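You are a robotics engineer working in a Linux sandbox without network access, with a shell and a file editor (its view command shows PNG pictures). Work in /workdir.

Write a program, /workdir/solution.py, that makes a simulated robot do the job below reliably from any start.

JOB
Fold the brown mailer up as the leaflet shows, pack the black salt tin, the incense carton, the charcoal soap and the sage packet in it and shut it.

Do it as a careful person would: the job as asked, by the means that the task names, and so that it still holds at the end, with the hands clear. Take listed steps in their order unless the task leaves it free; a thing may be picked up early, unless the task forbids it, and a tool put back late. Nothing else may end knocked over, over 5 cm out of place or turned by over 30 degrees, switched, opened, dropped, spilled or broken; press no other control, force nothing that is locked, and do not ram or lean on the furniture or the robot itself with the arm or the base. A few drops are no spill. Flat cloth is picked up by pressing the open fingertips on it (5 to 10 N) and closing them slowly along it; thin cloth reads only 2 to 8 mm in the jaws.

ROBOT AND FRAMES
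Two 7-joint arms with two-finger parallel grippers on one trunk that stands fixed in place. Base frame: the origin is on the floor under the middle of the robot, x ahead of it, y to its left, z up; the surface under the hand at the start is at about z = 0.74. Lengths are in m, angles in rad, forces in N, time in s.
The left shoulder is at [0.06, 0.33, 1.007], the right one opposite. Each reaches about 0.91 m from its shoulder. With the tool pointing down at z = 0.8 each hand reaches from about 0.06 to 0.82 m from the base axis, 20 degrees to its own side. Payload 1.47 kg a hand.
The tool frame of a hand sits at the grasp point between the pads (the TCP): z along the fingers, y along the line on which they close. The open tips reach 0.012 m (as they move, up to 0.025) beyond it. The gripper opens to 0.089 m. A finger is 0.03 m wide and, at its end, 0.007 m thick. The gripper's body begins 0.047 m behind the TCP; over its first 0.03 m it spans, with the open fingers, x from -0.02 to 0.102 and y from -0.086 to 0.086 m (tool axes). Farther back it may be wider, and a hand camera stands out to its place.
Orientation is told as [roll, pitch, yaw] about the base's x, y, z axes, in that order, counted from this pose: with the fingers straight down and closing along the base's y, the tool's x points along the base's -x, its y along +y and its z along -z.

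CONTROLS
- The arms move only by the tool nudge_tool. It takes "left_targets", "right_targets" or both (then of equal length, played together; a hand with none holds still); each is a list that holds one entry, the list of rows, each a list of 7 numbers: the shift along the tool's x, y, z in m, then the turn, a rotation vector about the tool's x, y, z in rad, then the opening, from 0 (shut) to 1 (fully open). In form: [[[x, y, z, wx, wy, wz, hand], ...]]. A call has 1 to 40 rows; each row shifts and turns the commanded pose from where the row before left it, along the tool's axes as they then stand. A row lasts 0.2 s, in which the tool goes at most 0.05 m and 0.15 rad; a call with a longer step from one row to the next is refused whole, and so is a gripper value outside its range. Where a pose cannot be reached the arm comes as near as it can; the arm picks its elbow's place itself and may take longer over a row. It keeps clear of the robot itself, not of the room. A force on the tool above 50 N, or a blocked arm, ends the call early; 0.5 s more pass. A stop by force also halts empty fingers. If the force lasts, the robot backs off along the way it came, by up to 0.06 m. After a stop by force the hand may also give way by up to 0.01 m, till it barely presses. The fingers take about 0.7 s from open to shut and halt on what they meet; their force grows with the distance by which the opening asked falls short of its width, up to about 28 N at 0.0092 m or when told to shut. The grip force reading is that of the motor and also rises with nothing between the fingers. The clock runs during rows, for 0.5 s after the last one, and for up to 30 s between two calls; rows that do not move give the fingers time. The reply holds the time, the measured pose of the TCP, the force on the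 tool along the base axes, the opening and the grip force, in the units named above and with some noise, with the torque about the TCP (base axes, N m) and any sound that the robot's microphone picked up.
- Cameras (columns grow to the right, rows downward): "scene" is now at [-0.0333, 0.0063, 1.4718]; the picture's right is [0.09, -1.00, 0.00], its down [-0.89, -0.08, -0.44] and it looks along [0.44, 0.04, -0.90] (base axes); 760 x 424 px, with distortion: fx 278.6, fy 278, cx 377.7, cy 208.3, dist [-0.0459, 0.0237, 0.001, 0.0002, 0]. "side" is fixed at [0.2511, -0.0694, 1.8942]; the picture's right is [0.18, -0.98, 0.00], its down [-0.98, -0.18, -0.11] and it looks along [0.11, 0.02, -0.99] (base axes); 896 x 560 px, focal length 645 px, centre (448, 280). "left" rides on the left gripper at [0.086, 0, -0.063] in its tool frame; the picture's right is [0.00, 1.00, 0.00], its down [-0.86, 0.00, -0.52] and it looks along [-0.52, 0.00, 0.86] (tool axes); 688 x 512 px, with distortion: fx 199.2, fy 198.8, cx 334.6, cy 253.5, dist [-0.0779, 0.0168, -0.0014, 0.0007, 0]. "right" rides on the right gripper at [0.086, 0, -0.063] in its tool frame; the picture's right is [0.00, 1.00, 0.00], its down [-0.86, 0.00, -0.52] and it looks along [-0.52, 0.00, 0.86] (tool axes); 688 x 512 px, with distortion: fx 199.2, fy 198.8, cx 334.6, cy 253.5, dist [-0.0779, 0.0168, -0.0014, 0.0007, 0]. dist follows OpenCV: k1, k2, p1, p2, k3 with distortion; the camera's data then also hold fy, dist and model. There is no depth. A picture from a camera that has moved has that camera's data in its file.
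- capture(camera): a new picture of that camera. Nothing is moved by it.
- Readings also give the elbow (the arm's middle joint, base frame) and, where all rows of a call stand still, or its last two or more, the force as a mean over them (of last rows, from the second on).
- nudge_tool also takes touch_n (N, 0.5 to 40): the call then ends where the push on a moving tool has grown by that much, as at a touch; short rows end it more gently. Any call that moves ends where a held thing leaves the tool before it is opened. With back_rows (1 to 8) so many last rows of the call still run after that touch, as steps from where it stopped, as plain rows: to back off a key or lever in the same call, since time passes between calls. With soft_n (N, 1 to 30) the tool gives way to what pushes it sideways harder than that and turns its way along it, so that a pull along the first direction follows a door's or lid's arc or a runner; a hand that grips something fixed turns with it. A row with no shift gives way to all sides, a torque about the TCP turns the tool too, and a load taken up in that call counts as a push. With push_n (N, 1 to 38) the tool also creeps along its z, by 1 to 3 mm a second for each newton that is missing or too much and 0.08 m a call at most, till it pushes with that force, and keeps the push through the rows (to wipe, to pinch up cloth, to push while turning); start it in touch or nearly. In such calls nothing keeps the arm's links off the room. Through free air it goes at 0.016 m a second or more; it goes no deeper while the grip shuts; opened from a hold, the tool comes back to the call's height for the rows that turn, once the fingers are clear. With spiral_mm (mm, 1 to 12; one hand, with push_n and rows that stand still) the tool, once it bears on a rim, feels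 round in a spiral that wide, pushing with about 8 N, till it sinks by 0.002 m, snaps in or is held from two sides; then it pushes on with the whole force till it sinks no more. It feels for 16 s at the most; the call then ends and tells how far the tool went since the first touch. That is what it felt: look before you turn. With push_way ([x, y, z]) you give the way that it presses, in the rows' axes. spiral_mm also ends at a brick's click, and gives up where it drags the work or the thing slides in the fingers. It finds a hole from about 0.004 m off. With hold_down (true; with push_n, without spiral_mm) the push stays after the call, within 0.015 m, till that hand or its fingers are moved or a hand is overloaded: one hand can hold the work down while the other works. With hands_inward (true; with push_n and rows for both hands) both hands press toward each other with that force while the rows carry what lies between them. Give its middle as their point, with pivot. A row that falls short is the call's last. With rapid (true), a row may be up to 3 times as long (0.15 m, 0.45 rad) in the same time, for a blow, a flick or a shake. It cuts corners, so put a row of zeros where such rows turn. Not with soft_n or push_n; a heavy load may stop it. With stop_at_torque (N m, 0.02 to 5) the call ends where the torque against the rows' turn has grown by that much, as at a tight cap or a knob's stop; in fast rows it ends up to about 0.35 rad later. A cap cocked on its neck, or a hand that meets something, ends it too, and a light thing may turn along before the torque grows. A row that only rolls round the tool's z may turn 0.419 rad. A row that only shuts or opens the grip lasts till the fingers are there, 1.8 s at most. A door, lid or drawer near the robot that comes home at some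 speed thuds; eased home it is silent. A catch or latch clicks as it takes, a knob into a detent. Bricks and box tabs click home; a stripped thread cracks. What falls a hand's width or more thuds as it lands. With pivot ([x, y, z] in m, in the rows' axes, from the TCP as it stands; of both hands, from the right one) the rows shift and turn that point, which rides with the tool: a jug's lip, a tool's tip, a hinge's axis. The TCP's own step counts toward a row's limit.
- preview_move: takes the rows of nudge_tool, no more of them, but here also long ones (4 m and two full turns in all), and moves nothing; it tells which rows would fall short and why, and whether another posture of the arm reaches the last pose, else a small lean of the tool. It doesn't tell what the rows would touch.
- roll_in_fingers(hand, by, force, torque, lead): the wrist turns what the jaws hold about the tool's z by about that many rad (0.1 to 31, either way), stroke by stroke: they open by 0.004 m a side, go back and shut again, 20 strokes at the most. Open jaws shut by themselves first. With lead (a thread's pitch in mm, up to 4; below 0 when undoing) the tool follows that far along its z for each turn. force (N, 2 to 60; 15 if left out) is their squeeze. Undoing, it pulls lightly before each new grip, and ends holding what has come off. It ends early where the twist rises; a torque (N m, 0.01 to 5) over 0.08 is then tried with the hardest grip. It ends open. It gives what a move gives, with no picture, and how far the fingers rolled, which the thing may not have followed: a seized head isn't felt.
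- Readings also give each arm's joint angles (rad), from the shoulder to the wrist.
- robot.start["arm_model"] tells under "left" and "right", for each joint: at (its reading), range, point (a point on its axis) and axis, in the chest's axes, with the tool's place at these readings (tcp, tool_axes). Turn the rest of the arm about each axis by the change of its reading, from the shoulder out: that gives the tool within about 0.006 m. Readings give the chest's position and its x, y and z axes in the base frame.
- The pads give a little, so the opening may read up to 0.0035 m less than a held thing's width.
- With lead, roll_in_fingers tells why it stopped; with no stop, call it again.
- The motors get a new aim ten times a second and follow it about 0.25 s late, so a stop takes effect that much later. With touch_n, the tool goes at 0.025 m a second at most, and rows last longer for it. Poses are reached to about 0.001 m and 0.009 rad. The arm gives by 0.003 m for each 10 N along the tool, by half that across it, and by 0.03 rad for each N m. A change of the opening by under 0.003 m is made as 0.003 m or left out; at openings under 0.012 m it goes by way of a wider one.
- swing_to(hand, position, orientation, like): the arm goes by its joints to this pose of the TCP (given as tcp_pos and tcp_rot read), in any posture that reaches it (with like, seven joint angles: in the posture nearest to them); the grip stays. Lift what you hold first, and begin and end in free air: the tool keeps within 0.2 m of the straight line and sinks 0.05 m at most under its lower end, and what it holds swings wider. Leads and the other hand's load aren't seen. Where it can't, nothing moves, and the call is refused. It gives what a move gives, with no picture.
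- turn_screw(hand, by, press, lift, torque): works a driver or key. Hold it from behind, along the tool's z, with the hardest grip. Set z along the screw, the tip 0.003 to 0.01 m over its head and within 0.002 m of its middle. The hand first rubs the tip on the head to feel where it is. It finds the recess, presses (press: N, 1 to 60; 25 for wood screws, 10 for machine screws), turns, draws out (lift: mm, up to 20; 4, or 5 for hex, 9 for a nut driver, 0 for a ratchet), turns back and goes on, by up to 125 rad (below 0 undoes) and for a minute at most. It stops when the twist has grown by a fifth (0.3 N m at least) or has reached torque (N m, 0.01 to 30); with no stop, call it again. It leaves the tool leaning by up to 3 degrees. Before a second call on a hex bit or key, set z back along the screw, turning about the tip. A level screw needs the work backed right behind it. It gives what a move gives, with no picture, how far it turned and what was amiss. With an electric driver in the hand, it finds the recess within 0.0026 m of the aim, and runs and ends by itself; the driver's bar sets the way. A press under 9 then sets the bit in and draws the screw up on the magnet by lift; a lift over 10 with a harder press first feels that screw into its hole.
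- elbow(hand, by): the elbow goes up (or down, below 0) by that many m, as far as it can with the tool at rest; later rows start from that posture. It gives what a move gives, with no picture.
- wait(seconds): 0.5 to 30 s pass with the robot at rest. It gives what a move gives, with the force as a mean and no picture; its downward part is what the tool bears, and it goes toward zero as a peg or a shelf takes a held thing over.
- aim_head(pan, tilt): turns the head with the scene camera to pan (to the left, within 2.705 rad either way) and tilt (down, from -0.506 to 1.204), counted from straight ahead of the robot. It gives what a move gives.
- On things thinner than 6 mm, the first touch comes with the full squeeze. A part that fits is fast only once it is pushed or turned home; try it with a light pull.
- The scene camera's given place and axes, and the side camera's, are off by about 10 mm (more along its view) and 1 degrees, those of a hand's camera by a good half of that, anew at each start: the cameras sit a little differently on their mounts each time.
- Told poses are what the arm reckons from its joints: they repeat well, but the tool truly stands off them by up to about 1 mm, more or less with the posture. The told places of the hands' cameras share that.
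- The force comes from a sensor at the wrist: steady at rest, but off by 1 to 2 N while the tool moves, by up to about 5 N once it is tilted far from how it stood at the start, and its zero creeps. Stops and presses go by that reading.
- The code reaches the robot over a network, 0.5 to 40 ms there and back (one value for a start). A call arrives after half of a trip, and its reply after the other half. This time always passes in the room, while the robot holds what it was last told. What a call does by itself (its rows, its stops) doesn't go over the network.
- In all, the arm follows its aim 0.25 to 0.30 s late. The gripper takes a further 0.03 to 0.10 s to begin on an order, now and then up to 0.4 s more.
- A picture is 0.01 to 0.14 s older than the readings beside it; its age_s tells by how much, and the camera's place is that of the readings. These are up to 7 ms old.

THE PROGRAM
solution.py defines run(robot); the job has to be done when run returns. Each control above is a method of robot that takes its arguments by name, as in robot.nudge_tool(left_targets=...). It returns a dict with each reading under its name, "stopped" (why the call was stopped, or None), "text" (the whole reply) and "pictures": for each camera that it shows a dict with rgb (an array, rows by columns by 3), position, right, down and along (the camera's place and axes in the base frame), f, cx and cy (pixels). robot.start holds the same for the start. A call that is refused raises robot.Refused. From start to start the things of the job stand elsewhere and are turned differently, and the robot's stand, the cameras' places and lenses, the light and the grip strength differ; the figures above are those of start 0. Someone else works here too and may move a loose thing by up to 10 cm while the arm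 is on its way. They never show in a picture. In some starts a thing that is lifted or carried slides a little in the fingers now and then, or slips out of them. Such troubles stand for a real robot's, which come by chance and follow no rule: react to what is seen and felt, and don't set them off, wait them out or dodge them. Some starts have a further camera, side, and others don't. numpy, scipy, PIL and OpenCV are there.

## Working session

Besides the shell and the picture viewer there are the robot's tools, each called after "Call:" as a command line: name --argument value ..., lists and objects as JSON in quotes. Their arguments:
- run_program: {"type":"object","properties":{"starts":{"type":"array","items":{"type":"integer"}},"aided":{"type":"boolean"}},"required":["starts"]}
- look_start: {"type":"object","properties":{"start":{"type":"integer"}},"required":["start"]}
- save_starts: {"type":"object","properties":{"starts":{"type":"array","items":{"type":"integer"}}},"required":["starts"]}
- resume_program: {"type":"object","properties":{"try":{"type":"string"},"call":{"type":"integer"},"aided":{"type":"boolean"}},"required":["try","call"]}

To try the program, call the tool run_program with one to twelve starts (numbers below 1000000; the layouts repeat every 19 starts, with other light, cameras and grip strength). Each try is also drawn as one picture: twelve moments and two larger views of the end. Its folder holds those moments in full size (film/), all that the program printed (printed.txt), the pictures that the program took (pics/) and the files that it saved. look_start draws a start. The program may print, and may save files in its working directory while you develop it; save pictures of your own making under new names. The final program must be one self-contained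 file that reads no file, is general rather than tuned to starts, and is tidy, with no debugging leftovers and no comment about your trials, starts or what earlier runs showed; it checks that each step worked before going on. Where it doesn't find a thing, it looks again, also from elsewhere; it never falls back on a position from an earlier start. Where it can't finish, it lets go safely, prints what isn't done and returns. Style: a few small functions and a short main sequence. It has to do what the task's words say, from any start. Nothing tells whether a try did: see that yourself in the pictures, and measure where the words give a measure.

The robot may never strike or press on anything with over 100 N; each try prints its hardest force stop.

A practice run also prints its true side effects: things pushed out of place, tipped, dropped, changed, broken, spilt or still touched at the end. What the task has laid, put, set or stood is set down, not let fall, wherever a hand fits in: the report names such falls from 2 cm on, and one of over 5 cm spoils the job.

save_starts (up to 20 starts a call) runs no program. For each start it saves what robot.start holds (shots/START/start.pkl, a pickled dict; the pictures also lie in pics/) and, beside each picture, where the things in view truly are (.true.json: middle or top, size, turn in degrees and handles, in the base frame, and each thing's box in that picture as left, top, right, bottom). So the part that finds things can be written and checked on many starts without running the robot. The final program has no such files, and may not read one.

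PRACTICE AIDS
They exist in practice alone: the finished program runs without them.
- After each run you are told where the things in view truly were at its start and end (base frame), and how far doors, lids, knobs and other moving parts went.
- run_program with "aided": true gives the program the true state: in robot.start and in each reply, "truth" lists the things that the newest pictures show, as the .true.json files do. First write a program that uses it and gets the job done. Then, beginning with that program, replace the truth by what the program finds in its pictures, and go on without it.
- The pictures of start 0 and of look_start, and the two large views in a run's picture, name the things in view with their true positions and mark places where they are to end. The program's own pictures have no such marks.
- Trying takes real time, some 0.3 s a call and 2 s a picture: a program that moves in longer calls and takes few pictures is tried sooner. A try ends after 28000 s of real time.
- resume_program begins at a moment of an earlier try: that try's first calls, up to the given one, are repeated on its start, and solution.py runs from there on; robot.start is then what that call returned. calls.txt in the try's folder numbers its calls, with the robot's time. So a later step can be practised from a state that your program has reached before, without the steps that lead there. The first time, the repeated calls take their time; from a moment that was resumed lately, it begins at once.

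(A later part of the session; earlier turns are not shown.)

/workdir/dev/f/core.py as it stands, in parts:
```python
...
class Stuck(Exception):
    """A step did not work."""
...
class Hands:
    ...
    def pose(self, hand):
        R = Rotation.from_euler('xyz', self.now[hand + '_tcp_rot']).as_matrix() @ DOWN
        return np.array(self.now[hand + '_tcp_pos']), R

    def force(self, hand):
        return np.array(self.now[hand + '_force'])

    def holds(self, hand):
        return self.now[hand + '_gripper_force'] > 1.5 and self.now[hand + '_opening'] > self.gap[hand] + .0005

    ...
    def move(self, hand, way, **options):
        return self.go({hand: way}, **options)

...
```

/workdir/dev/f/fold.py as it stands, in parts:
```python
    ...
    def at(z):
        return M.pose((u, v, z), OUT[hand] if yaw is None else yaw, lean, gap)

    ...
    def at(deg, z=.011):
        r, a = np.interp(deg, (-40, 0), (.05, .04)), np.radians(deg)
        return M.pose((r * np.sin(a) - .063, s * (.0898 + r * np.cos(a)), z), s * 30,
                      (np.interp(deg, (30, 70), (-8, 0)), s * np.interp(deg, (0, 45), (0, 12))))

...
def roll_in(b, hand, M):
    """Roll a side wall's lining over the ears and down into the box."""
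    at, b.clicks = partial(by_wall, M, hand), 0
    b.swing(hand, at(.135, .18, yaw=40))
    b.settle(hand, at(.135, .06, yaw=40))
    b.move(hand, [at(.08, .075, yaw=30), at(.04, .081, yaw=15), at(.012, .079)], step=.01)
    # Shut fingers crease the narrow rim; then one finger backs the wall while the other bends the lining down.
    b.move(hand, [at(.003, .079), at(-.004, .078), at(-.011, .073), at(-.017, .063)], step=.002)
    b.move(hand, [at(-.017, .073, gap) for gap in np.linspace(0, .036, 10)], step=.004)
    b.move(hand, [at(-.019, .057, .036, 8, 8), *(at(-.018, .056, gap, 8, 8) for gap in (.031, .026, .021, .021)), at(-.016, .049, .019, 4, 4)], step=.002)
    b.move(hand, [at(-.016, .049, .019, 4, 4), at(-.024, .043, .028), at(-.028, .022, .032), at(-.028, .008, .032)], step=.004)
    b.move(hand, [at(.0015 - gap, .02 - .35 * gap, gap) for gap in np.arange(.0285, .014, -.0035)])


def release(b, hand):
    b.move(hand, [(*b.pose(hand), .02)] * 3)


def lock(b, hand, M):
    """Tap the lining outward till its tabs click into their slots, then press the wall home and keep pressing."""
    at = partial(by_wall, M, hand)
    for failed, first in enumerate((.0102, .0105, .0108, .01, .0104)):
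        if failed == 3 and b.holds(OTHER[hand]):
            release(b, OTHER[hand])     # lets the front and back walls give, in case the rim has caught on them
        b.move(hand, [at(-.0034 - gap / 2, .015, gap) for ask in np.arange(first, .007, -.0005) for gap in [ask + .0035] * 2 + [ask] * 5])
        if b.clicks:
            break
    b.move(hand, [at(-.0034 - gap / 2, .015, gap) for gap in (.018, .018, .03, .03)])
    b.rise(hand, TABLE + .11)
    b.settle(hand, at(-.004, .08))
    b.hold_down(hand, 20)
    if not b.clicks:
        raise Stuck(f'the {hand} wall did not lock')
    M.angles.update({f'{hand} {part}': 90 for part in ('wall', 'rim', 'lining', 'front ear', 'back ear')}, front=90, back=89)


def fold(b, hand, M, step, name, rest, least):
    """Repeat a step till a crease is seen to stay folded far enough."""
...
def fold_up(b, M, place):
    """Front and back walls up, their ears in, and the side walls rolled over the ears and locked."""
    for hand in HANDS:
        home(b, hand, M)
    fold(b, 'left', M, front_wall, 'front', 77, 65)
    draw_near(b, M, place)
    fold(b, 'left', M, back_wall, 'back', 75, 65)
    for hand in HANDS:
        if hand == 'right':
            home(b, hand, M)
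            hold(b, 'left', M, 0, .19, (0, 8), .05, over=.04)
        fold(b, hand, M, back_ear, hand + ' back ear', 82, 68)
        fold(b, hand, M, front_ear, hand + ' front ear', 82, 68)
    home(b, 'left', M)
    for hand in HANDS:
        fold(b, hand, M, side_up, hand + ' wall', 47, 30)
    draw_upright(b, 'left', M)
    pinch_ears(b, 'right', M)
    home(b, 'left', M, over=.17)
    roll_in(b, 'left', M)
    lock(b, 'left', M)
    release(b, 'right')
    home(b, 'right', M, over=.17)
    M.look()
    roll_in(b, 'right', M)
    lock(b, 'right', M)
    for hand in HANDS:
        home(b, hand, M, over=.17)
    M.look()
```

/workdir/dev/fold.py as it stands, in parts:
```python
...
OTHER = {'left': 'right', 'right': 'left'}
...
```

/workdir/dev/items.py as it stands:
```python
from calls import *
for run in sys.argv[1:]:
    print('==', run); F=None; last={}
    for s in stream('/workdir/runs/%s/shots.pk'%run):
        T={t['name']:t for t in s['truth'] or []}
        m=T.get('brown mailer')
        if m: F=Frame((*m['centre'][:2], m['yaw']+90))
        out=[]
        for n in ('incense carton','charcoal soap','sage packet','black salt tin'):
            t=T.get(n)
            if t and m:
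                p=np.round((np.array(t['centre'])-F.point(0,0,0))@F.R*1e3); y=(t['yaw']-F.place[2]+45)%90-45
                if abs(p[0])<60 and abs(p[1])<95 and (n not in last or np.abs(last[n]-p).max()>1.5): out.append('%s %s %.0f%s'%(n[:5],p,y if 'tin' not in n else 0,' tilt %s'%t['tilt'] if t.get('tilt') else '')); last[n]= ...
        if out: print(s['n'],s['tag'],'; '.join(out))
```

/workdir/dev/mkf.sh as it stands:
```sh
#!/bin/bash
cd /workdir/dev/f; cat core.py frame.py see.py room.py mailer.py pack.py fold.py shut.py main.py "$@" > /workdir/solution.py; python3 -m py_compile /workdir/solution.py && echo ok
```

```bash
cd /workdir; python3 - <<'E'
p='dev/f/fold.py'; s=open(p).read()
s=s.replace("""at(-.016, .049, .019, 4, 4)], step=.002)
    b.move(hand, [at(-.016, .049, .019, 4, 4), at(-.024, .043, .028), at(-.028, .022, .032), at(-.028, .008, .032)], step=.004)
    b.move(hand, [at(.0015 - gap, .02 - .35 * gap, gap) for gap in np.arange(.0285, .014, -.0035)])
""","""at(-.016, .049, .019, 4, 4)], step=.002)
    if np.linalg.norm(b.force(hand)) > 25:
        raise Stuck(f'the lining of the {hand} wall does not bend')
    b.move(hand, [at(-.016, .049, .019, 4, 4), at(-.024, .043, .028), at(-.028, .022, .032), at(-.028, .008, .032)], step=.004)
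    b.move(hand, [at(.0015 - gap, .02 - .35 * gap, gap) for gap in np.arange(.0285, .014, -.0035)])
    if b.now[hand + '_opening'] > .026:
        raise Stuck(f'the lining of the {hand} wall does not go down')
""")
s=s.replace("""    for failed, first in enumerate((.0102, .0105, .0108, .01, .0104)):
        if failed == 3 and b.holds(OTHER[hand]):
            release(b, OTHER[hand])     # lets the front and back walls give, in case the rim has caught on them
""","""    for first in (.0102, .0105, .0108, .01):
""")
s=s.replace("""def release(b, hand):
    b.move(hand, [(*b.pose(hand), .02)] * 3)


""","")
s=s.replace("""    release(b, 'right')
""","""    b.move('right', [(*b.pose('right'), .02)] * 3)
""")
open(p,'w').write(s)
E
dev/mkf.sh hook.py; cat dev/q.sh
```

```text
ok
#!/bin/bash
# short log: drop routine lines
cd /workdir/runs; n=$(ls -d [0-9]* | sort | tail -1 | cut -d_ -f1)
for d in ${1:-$n}_start${2:-*}; do echo "== $d"; python3 - $d/log.txt <<'P'
import sys,re
for l in open(sys.argv[1]):
    l=l.rstrip()
    m=re.search(r'e ?\[ *([-\d. e+]+)\]',l)
    if m and not l.startswith('Stopped') and '#' not in l:
        v=[abs(float(x)) for x in m[1].split()]
        odd=[k for k,a,b in re.findall(r'(\w+)=(-?\d+)/(-?\d+)',l) if abs(int(a)-int(b))>8 and k!='rw']
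        if (v[0]<2.6 and v[1]<2.6 and v[2]<(3.1 if 'find' in l else 1.1)) and not odd: continue
    if re.search(r'crease (front 77|back 75|.* ear 82|.* wall 47|.* wing 89|lid 68|lid 90)$',l) or 'calibrate' in l or 'held ' in l[:10] or ' pick ' in l: continue
    print(l[:200].replace("{'left': ",'').replace("'right': ",'').replace('; the commanded pose is now the measured one',''))
P
done
```

Call:
run_program --starts '[7,12,13,15]' --aided true

```text
start 7: the program ran to its end; ended at 1213 s after 710 calls; force stops 0; side effects: none; picture: runs/102_start7/film.png
truly, at the start (base frame, m): brown mailer middle [0.43, 0.035, 0.741], turned -96.0 degrees; black salt tin middle [0.472, 0.337, 0.749], turned -120.0 degrees; brown mailer inside top [0.434, 0.035, 0.743], turned -96.0 degrees; incense carton middle [0.346, 0.28, 0.749], turned -77.0 degrees; charcoal soap middle [0.36, -0.277, 0.749], turned -122.0 degrees; sage packet middle [0.5, -0.309, 0.749], turned 112.0 degrees; brown mailer right inner wall middle [0.408, -0.158, 0.741], turned to 0.0 degrees (shut 90.0, open 0.0); brown mailer right wall top middle [0.412, -0.124, 0.741], turned to 0.0 degrees (shut 90.0, open 0.0); brown mailer right back ear middle [0.503, -0.089, 0.741], turned to 0.0 degrees (shut 90.0, open 0.0); brown mailer right outer wall middle [0.416, -0.089, 0.741], turned to -0.0 degrees (shut 90.0, open 0.0); brown mailer right lid wing middle [0.592, -0.089, 0.741], turned to 0.0 degrees (shut 90.0, open 0.0); brown mailer left inner wall middle [0.452, 0.228, 0.741], turned to 0.0 degrees (shut 90.0, open 0.0); brown mailer left wall top middle [0.448, 0.194, 0.741], turned to 0.0 degrees (shut 90.0, open 0.0); brown mailer left outer wall middle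 [0.444, 0.16, 0.741], turned to -0.0 degrees (shut 90.0, open 0.0); brown mailer left front ear middle [0.357, 0.159, 0.741], turned to -0.0 degrees (shut 90.0, open 0.0); brown mailer right front ear middle [0.331, -0.069, 0.741], turned to -0.0 degrees (shut 90.0, open 0.0)
truly, at the end (base frame, m): brown mailer middle [0.395, 0.054, 0.741], turned -91.0 degrees; brown mailer inside top [0.399, 0.054, 0.743], turned -91.0 degrees; brown mailer right wall top middle [0.394, -0.036, 0.804], turned to 93.3 degrees (shut 90.0, open 0.0); brown mailer left wall top middle [0.396, 0.145, 0.804], turned to 93.6 degrees (shut 90.0, open 0.0); brown mailer right outer wall middle [0.393, -0.039, 0.773], turned to 89.6 degrees (shut 90.0, open 0.0); brown mailer left outer wall middle [0.396, 0.148, 0.773], turned to 89.6 degrees (shut 90.0, open 0.0); brown mailer right lid wing middle [0.395, -0.028, 0.779], turned to 90.0 degrees (shut 90.0, open 0.0); brown mailer right inner wall middle [0.394, -0.032, 0.773], turned to 86.1 degrees (shut 90.0, open 0.0); brown mailer left inner wall middle [0.396, 0.141, 0.773], turned to 85.8 degrees (shut 90.0, open 0.0); brown mailer lid middle [0.395, 0.054, 0.802], turned to 91.5 degrees (shut 90.0, open 0.0); brown mailer front wall middle [0.338, 0.055, 0.773], turned to 89.5 degrees (shut 90.0, open 0.0); brown mailer tuck flap middle [0.341, 0.055, 0.772], turned to 88.1 degrees (shut 90.0, open 0.0); brown mailer back wall middle [0.451, 0.054, 0.773], turned to 90.9 degrees (shut 90.0, open 0.0); leaflet middle [0.765, -0.328, 0.873], turned -90.0 degrees
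truly, parts that move: brown mailer right inner wall turns from 90 (shut) to 0 (open) degrees: 0 at the start, 0 to 102.2 on the way, 86.1 at the end; brown mailer right wall top turns from 90 (shut) to 0 (open) degrees: 0 at the start, -0.3 to 98.1 on the way, 93.3 at the end; brown mailer right back ear turns from 90 (shut) to 0 (open) degrees: 0 at the start, -1.6 to 132.3 on the way, 89.5 at the end; brown mailer right outer wall turns from 90 (shut) to 0 (open) degrees: -0 at the start, -0 to 91.4 on the way, 89.6 at the end; brown mailer right lid wing turns from 90 (shut) to 0 (open) degrees: 0 at the start, -0.6 to 90.1 on the way, 90 at the end; brown mailer left inner wall turns from 90 (shut) to 0 (open) degrees: 0 at the start, 0 to 97 on the way, 85.8 at the end; brown mailer left wall top turns from 90 (shut) to 0 (open) degrees: 0 at the start, -0.2 to 98.2 on the way, 93.6 at the end; brown mailer left outer wall turns from 90 (shut) to 0 (open) degrees: -0 at the start, -0 to 91.2 on the way, 89.6 at the end

start 12: the program ran to its end; ended at 1142 s after 678 calls; force stops 0; side effects: none; picture: runs/102_start12/film.png
truly, at the start (base frame, m): brown mailer middle [0.409, -0.048, 0.741], turned -106.0 degrees; black salt tin middle [0.554, 0.243, 0.749], turned 165.0 degrees; brown mailer inside top [0.413, -0.049, 0.743], turned -106.0 degrees; incense carton middle [0.671, 0.239, 0.749], turned -171.0 degrees; charcoal soap middle [0.59, -0.432, 0.749], turned 151.0 degrees; sage packet middle [0.396, -0.325, 0.749], turned 74.0 degrees; brown mailer left wall top middle [0.453, 0.106, 0.741], turned to 0.0 degrees (shut 90.0, open 0.0); brown mailer left inner wall middle [0.463, 0.139, 0.741], turned to 0.0 degrees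 (shut 90.0, open 0.0); brown mailer right lid wing middle [0.548, -0.197, 0.741], turned to 0.0 degrees (shut 90.0, open 0.0); brown mailer left outer wall middle [0.444, 0.072, 0.741], turned to -0.0 degrees (shut 90.0, open 0.0); brown mailer right back ear middle [0.46, -0.182, 0.741], turned to 0.0 degrees (shut 90.0, open 0.0); brown mailer left front ear middle [0.358, 0.087, 0.741], turned to -0.0 degrees (shut 90.0, open 0.0); brown mailer left back ear middle [0.524, 0.039, 0.741], turned to 0.0 degrees (shut 90.0, open 0.0); brown mailer right inner wall middle [0.355, -0.234, 0.741], turned to 0.0 degrees (shut 90.0, open 0.0); brown mailer right wall top middle [0.365, -0.201, 0.741], turned to 0.0 degrees (shut 90.0, open 0.0); brown mailer right outer wall middle [0.374, -0.168, 0.741], turned to -0.0 degrees (shut 90.0, open 0.0)
truly, at the end (base frame, m): brown mailer middle [0.382, 0.035, 0.741], turned -90.0 degrees; brown mailer inside top [0.386, 0.035, 0.743], turned -90.0 degrees; brown mailer right wall top middle [0.382, -0.055, 0.804], turned to 93.3 degrees (shut 90.0, open 0.0); brown mailer left wall top middle [0.382, 0.126, 0.804], turned to 94.1 degrees (shut 90.0, open 0.0); brown mailer right outer wall middle [0.382, -0.058, 0.773], turned to 89.6 degrees (shut 90.0, open 0.0); brown mailer left outer wall middle [0.382, 0.129, 0.773], turned to 89.6 degrees (shut 90.0, open 0.0); brown mailer right lid wing middle [0.384, -0.047, 0.779], turned to 89.6 degrees (shut 90.0, open 0.0); brown mailer right inner wall middle [0.382, -0.051, 0.773], turned to 86.1 degrees (shut 90.0, open 0.0); brown mailer left lid wing middle [0.384, 0.118, 0.779], turned to 89.5 degrees (shut 90.0, open 0.0); brown mailer left inner wall middle [0.382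, 0.122, 0.773], turned to 85.3 degrees (shut 90.0, open 0.0); brown mailer lid middle [0.383, 0.035, 0.802], turned to 91.5 degrees (shut 90.0, open 0.0); brown mailer front wall middle [0.326, 0.035, 0.773], turned to 89.7 degrees (shut 90.0, open 0.0); brown mailer tuck flap middle [0.329, 0.035, 0.772], turned to 88.1 degrees (shut 90.0, open 0.0); brown mailer back wall middle [0.438, 0.035, 0.773], turned to 90.7 degrees (shut 90.0, open 0.0)
truly, parts that move: brown mailer left wall top turns from 90 (shut) to 0 (open) degrees: 0 at the start, -0.2 to 98.2 on the way, 94.1 at the end; brown mailer left inner wall turns from 90 (shut) to 0 (open) degrees: 0 at the start, 0 to 108.5 on the way, 85.3 at the end; brown mailer right lid wing turns from 90 (shut) to 0 (open) degrees: 0 at the start, -1.5 to 89.7 on the way, 89.6 at the end; brown mailer left outer wall turns from 90 (shut) to 0 (open) degrees: -0 at the start, -0 to 91.3 on the way, 89.6 at the end; brown mailer right back ear turns from 90 (shut) to 0 (open) degrees: 0 at the start, -1.6 to 132.7 on the way, 89.5 at the end; brown mailer left front ear turns from 90 (shut) to 0 (open) degrees: -0 at the start, -9.2 to 129.7 on the way, 89.5 at the end; brown mailer left back ear turns from 90 (shut) to 0 (open) degrees: 0 at the start, -1.2 to 133.2 on the way, 89.5 at the end; brown mailer right inner wall turns from 90 (shut) to 0 (open) degrees: 0 at the start, 0 to 105.4 on the way, 86.1 at the end

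start 13: the program ran to its end; ended at 1189 s after 684 calls; force stops 0; side effects: none; picture: runs/102_start13/film.png
truly, at the start (base frame, m): brown mailer middle [0.391, 0.102, 0.741], turned -104.0 degrees; black salt tin middle [0.593, 0.295, 0.749], turned 17.0 degrees; brown mailer inside top [0.395, 0.101, 0.743], turned -104.0 degrees; incense carton middle [0.387, 0.527, 0.749], turned 156.0 degrees; charcoal soap middle [0.515, -0.257, 0.749], turned -79.0 degrees; sage packet middle [0.304, -0.19, 0.749], turned 1.0 degrees; brown mailer right back ear middle [0.448, -0.03, 0.741], turned to 0.0 degrees (shut 90.0, open 0.0); brown mailer right lid wing middle [0.536, -0.041, 0.741], turned to 0.0 degrees (shut 90.0, open 0.0); brown mailer right inner wall middle [0.346, -0.086, 0.741], turned to 0.0 degrees (shut 90.0, open 0.0); brown mailer right wall top middle [0.354, -0.053, 0.741], turned to 0.0 degrees (shut 90.0, open 0.0); brown mailer right outer wall middle [0.362, -0.019, 0.741], turned to -0.0 degrees (shut 90.0, open 0.0); brown mailer left inner wall middle [0.437, 0.291, 0.741], turned to 0.0 degrees (shut 90.0, open 0.0); brown mailer left wall top middle [0.429, 0.258, 0.741], turned to 0.0 degrees (shut 90.0, open 0.0); brown mailer left back ear middle [0.502, 0.194, 0.741], turned to 0.0 degrees (shut 90.0, open 0.0); brown mailer back wall middle [0.477, 0.082, 0.741], turned to -0.0 degrees (shut 90.0, open 0.0); brown mailer lid middle [0.561, 0.061, 0.741], turned to -0.0 degrees (shut 90.0, open 0.0)
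truly, at the end (base frame, m): brown mailer middle [0.405, 0.085, 0.741], turned -93.0 degrees; brown mailer inside top [0.409, 0.085, 0.743], turned -93.0 degrees; brown mailer right wall top middle [0.4, -0.005, 0.804], turned to 93.3 degrees (shut 90.0, open 0.0); brown mailer left wall top middle [0.409, 0.175, 0.804], turned to 93.0 degrees (shut 90.0, open 0.0); brown mailer right outer wall middle [0.4, -0.008, 0.773], turned to 89.6 degrees (shut 90.0, open 0.0); brown mailer left outer wall middle [0.409, 0.179, 0.773], turned to 89.6 degrees (shut 90.0, open 0.0); brown mailer right lid wing middle [0.402, 0.004, 0.779], turned to 90.7 degrees (shut 90.0, open 0.0); brown mailer right inner wall middle [0.4, -0.001, 0.773], turned to 86.0 degrees (shut 90.0, open 0.0); brown mailer left inner wall middle [0.409, 0.172, 0.773], turned to 86.3 degrees (shut 90.0, open 0.0); brown mailer lid middle [0.405, 0.085, 0.802], turned to 91.5 degrees (shut 90.0, open 0.0); brown mailer front wall middle [0.348, 0.088, 0.773], turned to 89.5 degrees (shut 90.0, open 0.0); brown mailer tuck flap middle [0.351, 0.088, 0.772], turned to 88.1 degrees (shut 90.0, open 0.0); brown mailer back wall middle [0.46, 0.083, 0.773], turned to 90.9 degrees (shut 90.0, open 0.0); leaflet middle [0.692, -0.293, 0.873], turned -92.0 degrees
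truly, parts that move: brown mailer right back ear turns from 90 (shut) to 0 (open) degrees: 0 at the start, -1.6 to 132.6 on the way, 89.5 at the end; brown mailer right lid wing turns from 90 (shut) to 0 (open) degrees: 0 at the start, -1.3 to 90.7 on the way, 90.7 at the end; brown mailer right inner wall turns from 90 (shut) to 0 (open) degrees: 0 at the start, 0 to 101.7 on the way, 86 at the end; brown mailer right wall top turns from 90 (shut) to 0 (open) degrees: 0 at the start, -0.3 to 98.6 on the way, 93.3 at the end; brown mailer right outer wall turns from 90 (shut) to 0 (open) degrees: -0 at the start, -0 to 91.4 on the way, 89.6 at the end; brown mailer left inner wall turns from 90 (shut) to 0 (open) degrees: 0 at the start, 0 to 109 on the way, 86.3 at the end; brown mailer left wall top turns from 90 (shut) to 0 (open) degrees: 0 at the start, -0.2 to 98.7 on the way, 93 at the end; brown mailer left back ear turns from 90 (shut) to 0 (open) degrees: 0 at the start, -1.2 to 136.6 on the way, 89.5 at the end

start 15: the program ran to its end; ended at 1227 s after 706 calls; force stops 0; side effects: none; picture: runs/102_start15/film.png
truly, at the start (base frame, m): brown mailer middle [0.456, 0.096, 0.741], turned -114.0 degrees; black salt tin middle [0.343, 0.309, 0.749], turned -28.0 degrees; brown mailer inside top [0.459, 0.094, 0.743], turned -114.0 degrees; incense carton middle [0.453, 0.364, 0.749], turned -81.0 degrees; charcoal soap middle [0.43, -0.24, 0.749], turned 153.0 degrees; sage packet middle [0.341, -0.3, 0.749], turned 46.0 degrees; brown mailer right back ear middle [0.487, -0.045, 0.741], turned to 0.0 degrees (shut 90.0, open 0.0); brown mailer right wall top middle [0.39, -0.05, 0.741], turned to 0.0 degrees (shut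 90.0, open 0.0); brown mailer right inner wall middle [0.375, -0.081, 0.741], turned to 0.0 degrees (shut 90.0, open 0.0); brown mailer right outer wall middle [0.404, -0.018, 0.741], turned to -0.0 degrees (shut 90.0, open 0.0); brown mailer right lid wing middle [0.571, -0.072, 0.741], turned to 0.0 degrees (shut 90.0, open 0.0); brown mailer right front ear middle [0.329, 0.027, 0.741], turned to -0.0 degrees (shut 90.0, open 0.0); brown mailer back wall middle [0.536, 0.059, 0.741], turned to -0.0 degrees (shut 90.0, open 0.0); brown mailer lid middle [0.615, 0.024, 0.741], turned to -0.0 degrees (shut 90.0, open 0.0); brown mailer left front ear middle [0.425, 0.236, 0.741], turned to -0.0 degrees (shut 90.0, open 0.0); brown mailer left outer wall middle [0.508, 0.21, 0.741], turned to -0.0 degrees (shut 90.0, open 0.0)
truly, at the end (base frame, m): brown mailer middle [0.375, 0.032, 0.741], turned -92.0 degrees; brown mailer inside top [0.379, 0.032, 0.743], turned -92.0 degrees; brown mailer right wall top middle [0.372, -0.058, 0.804], turned to 93.3 degrees (shut 90.0, open 0.0); brown mailer left wall top middle [0.378, 0.122, 0.804], turned to 93.4 degrees (shut 90.0, open 0.0); brown mailer right outer wall middle [0.372, -0.061, 0.773], turned to 89.6 degrees (shut 90.0, open 0.0); brown mailer left outer wall middle [0.378, 0.126, 0.773], turned to 89.6 degrees (shut 90.0, open 0.0); brown mailer right lid wing middle [0.373, -0.049, 0.779], turned to 91.6 degrees (shut 90.0, open 0.0); brown mailer right inner wall middle [0.372, -0.054, 0.773], turned to 86.0 degrees (shut 90.0, open 0.0); brown mailer left inner wall middle [0.378, 0.118, 0.773], turned to 85.9 degrees (shut 90.0, open 0.0); brown mailer lid middle [0.376, 0.032, 0.802], turned to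 91.5 degrees (shut 90.0, open 0.0); brown mailer front wall middle [0.318, 0.034, 0.773], turned to 89.7 degrees (shut 90.0, open 0.0); brown mailer tuck flap middle [0.321, 0.034, 0.772], turned to 88.1 degrees (shut 90.0, open 0.0); brown mailer back wall middle [0.431, 0.03, 0.773], turned to 90.7 degrees (shut 90.0, open 0.0); leaflet middle [0.672, -0.34, 0.873], turned -91.0 degrees
truly, parts that move: brown mailer right back ear turns from 90 (shut) to 0 (open) degrees: 0 at the start, -1.7 to 134.4 on the way, 89.5 at the end; brown mailer right wall top turns from 90 (shut) to 0 (open) degrees: 0 at the start, -0.3 to 98.4 on the way, 93.3 at the end; brown mailer right inner wall turns from 90 (shut) to 0 (open) degrees: 0 at the start, 0 to 103.2 on the way, 86 at the end; brown mailer right outer wall turns from 90 (shut) to 0 (open) degrees: -0 at the start, -0 to 91.5 on the way, 89.6 at the end; brown mailer right lid wing turns from 90 (shut) to 0 (open) degrees: 0 at the start, -1.1 to 91.7 on the way, 91.6 at the end; brown mailer right front ear turns from 90 (shut) to 0 (open) degrees: -0 at the start, -11.6 to 129 on the way, 89.5 at the end; brown mailer back wall turns from 90 (shut) to 0 (open) degrees: -0 at the start, -0 to 91.2 on the way, 90.7 at the end; brown mailer lid turns from 90 (shut) to 0 (open) degrees: -0 at the start, -0.2 to 91.5 on the way, 91.5 at the end
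```

```bash
cd /workdir; dev/q.sh 102; dev/py dev/items.py 102_start7 102_start12 102_start13 102_start15
```

```text
== 102_start12
work (array([0.44, 0.04, 0.  ]), array([0.39, 0.04, 0.  ])) desk [ 0.59  -0.075  0.   ] stand [ 0.755 -0.453  4.   ]
77 slide (0, 0.195), (0, -0.195)} [  0.408  -0.048 -16.063] [0.44 0.04 0.  ]
94 slide (0, 0.195), (0, -0.195)} [ 0.443  0.031 -4.327] [0.44 0.04 0.  ]
178 slide (0, 0.195), (0, -0.195)} [ 0.445  0.039 -1.582] [0.39 0.04 0.  ]
  #435 lock: heard: click, click
  #464 lock: heard: click, click
659 shut e[-2.7  0.5  0.7] lid=70/68
662 shut e[-2.7  0.4  0.8]
663 crease tuck 103
671 shut e[-2.6  0.9  0.4] lid=92/90
675 crease tuck 90
== 102_start13
work (array([0.41, 0.09, 0.  ]), array([0.41, 0.09, 0.  ])) desk [0.54 0.07 0.  ] stand [ 0.69  -0.298  0.   ]
99 slide (0, 0.195), (0, -0.195)} [  0.391   0.102 -13.588] [0.41 0.09 0.  ]
116 slide (0, 0.195), (0, -0.195)} [ 0.408  0.092 -3.071] [0.41 0.09 0.  ]
  #441 lock: heard: click, click
  #469 lock: heard: click, click
669 crease tuck 103
681 crease tuck 90
== 102_start15
work (array([0.39, 0.04, 0.  ]), array([0.39, 0.04, 0.  ])) desk [0.54 0.02 0.  ] stand [ 0.67  -0.343  0.   ]
121 slide (0, 0.195), (0, -0.195)} [  0.457   0.096 -24.506] [0.39 0.04 0.  ]
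138 slide (0, 0.195), (0, -0.195)} [ 0.399  0.05  -4.457] [0.39 0.04 0.  ]
421  e[-0.5 -0.9  0. ] rl=8/17 rr=16/8 rw=48/47
434 draw_upright e[ 0.  -0.7 -0.5] back=87/87 front=89/88 lw=44/35 lid=0/0
  #460 lock: heard: click, click
  #490 lock: heard: click, click
687 shut e[-2.8  0.5  0.8] lid=69/68
690 shut e[-2.9  0.6  0.8]
691 crease tuck 103
699 shut e[-2.6  0.9  0.3] lid=92/90
702 shut e[-2.6  1.1  0.3]
703 crease tuck 90
== 102_start7
work (array([0.44, 0.06, 0.  ]), array([0.4 , 0.06, 0.  ])) desk [0.59 0.02 0.  ] stand [ 0.765 -0.328  0.   ]
120 slide (0, 0.195), (0, -0.195)} [ 0.43   0.036 -6.355] [0.44 0.06 0.  ]
205 slide (0, 0.195), (0, -0.195)} [ 0.442  0.057 -1.931] [0.4  0.06 0.  ]
  #464 lock: heard: click, click
  #495 lock: heard: click, click
691 shut e[-1.7  0.9  1.2] lid=70/68
694 shut e[-1.6  0.9  1.2]
695 crease tuck 103
703 shut e[-3.   0.7  0.6] lid=92/90
706 shut e[-3.   0.9  0.7]
707 crease tuck 90
== 102_start7
527 pack/put_in incen [15. 31. 93.] 0
539 pack/pick/hover incen [15. 31. 12.] 0
550 pack/put_in charc [ 20. -31.  92.] -1
566 pack/pick/hover incen [17. 53. 12.] -2; charc [ 22. -56.  12.] 2
577 pack/put_in sage  [-32.  -1.  95.] 0
589 pack/pick/hover sage  [-31.   0.  12.] 0
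601 pack/put_in black [13. -1. 95.] 0
621 shut/fold_wing/hold_wall black [12.  0. 13.] 0
690 shut black [14.  0. 13.] 0
== 102_start12
496 pack/put_in incen [15. 30. 93.] -1
508 pack/pick/hover incen [15. 32. 12.] -1
519 pack/put_in charc [ 17. -30.  92.] -1
535 pack/pick/hover incen [17. 54. 12.] -2; charc [ 19. -56.  12.] 1
546 pack/put_in sage  [-32.   0.  95.] -1
558 pack/pick/hover sage  [-32.   0.  12.] 1
569 pack/put_in black [12.  0. 96.] 0
589 shut/fold_wing/hold_wall black [12.  0. 13.] 0
633 shut charc [ 21. -56.  12.] 2
== 102_start13
501 pack/put_in incen [14. 30. 93.] 0
513 pack/pick/hover incen [14. 32. 12.] -1
524 pack/put_in charc [ 17. -29.  93.] 0
540 pack/pick/hover incen [17. 54. 12.] -2; charc [ 20. -56.  12.] 2
551 pack/put_in sage  [-32.  -1.  94.] 0
563 pack/pick/hover sage  [-30.   0.  12.] 0
575 pack/put_in black [13. -0. 96.] 0
595 shut/fold_wing/hold_wall black [13.  1. 13.] 0
623 shut/fold_wing/hold_wall incen [17. 56. 12.] -2
676 shut sage  [-32.   0.  12.] 0
== 102_start15
523 pack/put_in incen [16. 31. 94.] 0
535 pack/pick/hover incen [16. 33. 12.] 0
546 pack/put_in charc [ 18. -30.  94.] 0
562 pack/pick/hover incen [16. 55. 12.] -1; charc [ 20. -55.  12.] 2
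573 pack/put_in sage  [-30.  -0.  95.] 1
585 pack/pick/hover sage  [-29.  -0.  12.] -2
597 pack/put_in black [14. -1. 95.] 0
617 shut/fold_wing/hold_wall black [14.  0. 13.] 0
```

View /workdir/runs/102_start12/film.png

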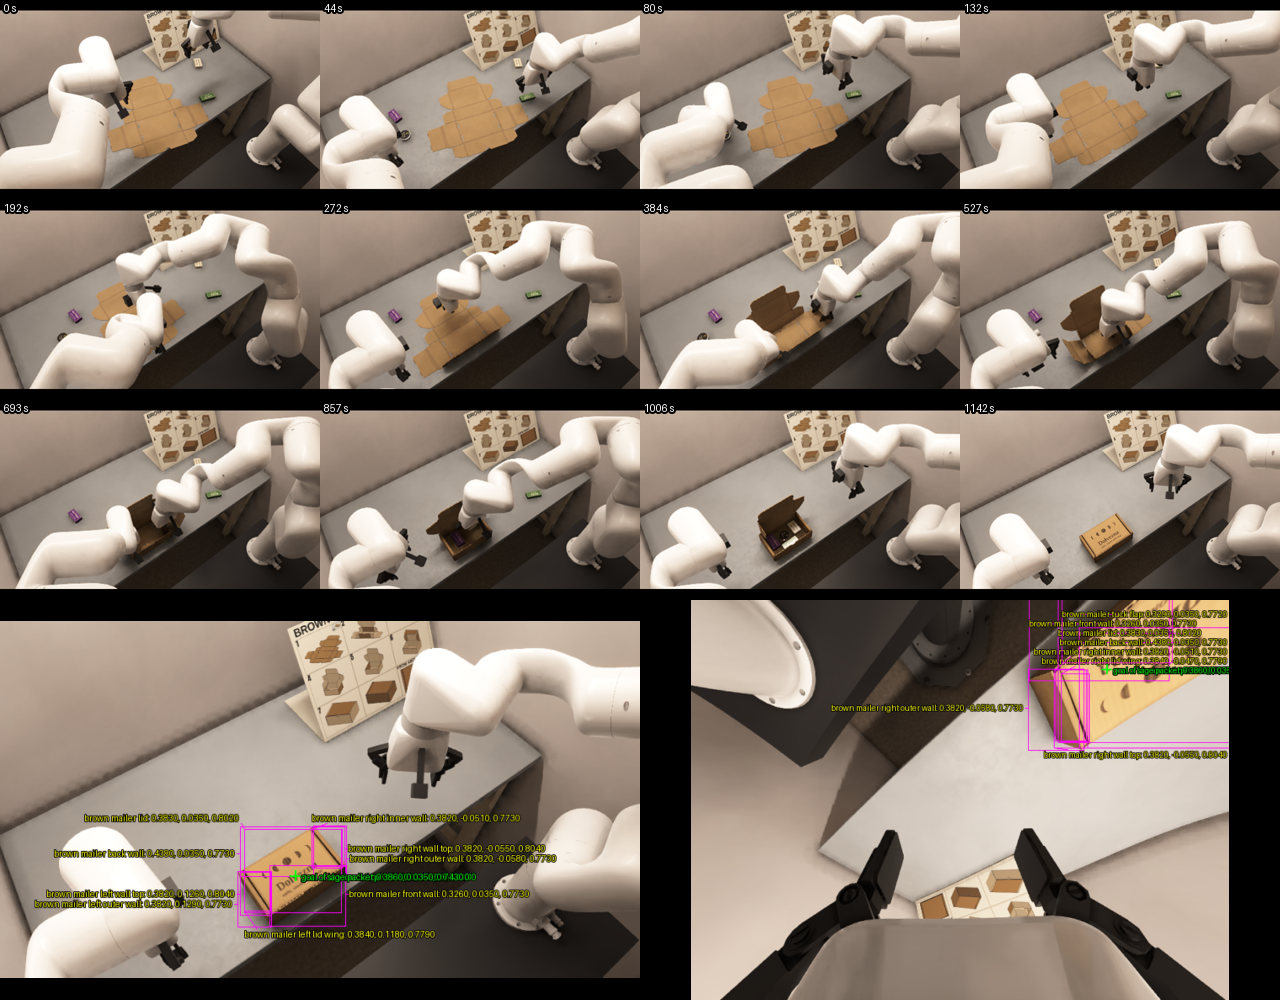

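```bash
cd /workdir; cp -r dev/f dev/keep/f102
```

```text
(no output)
```

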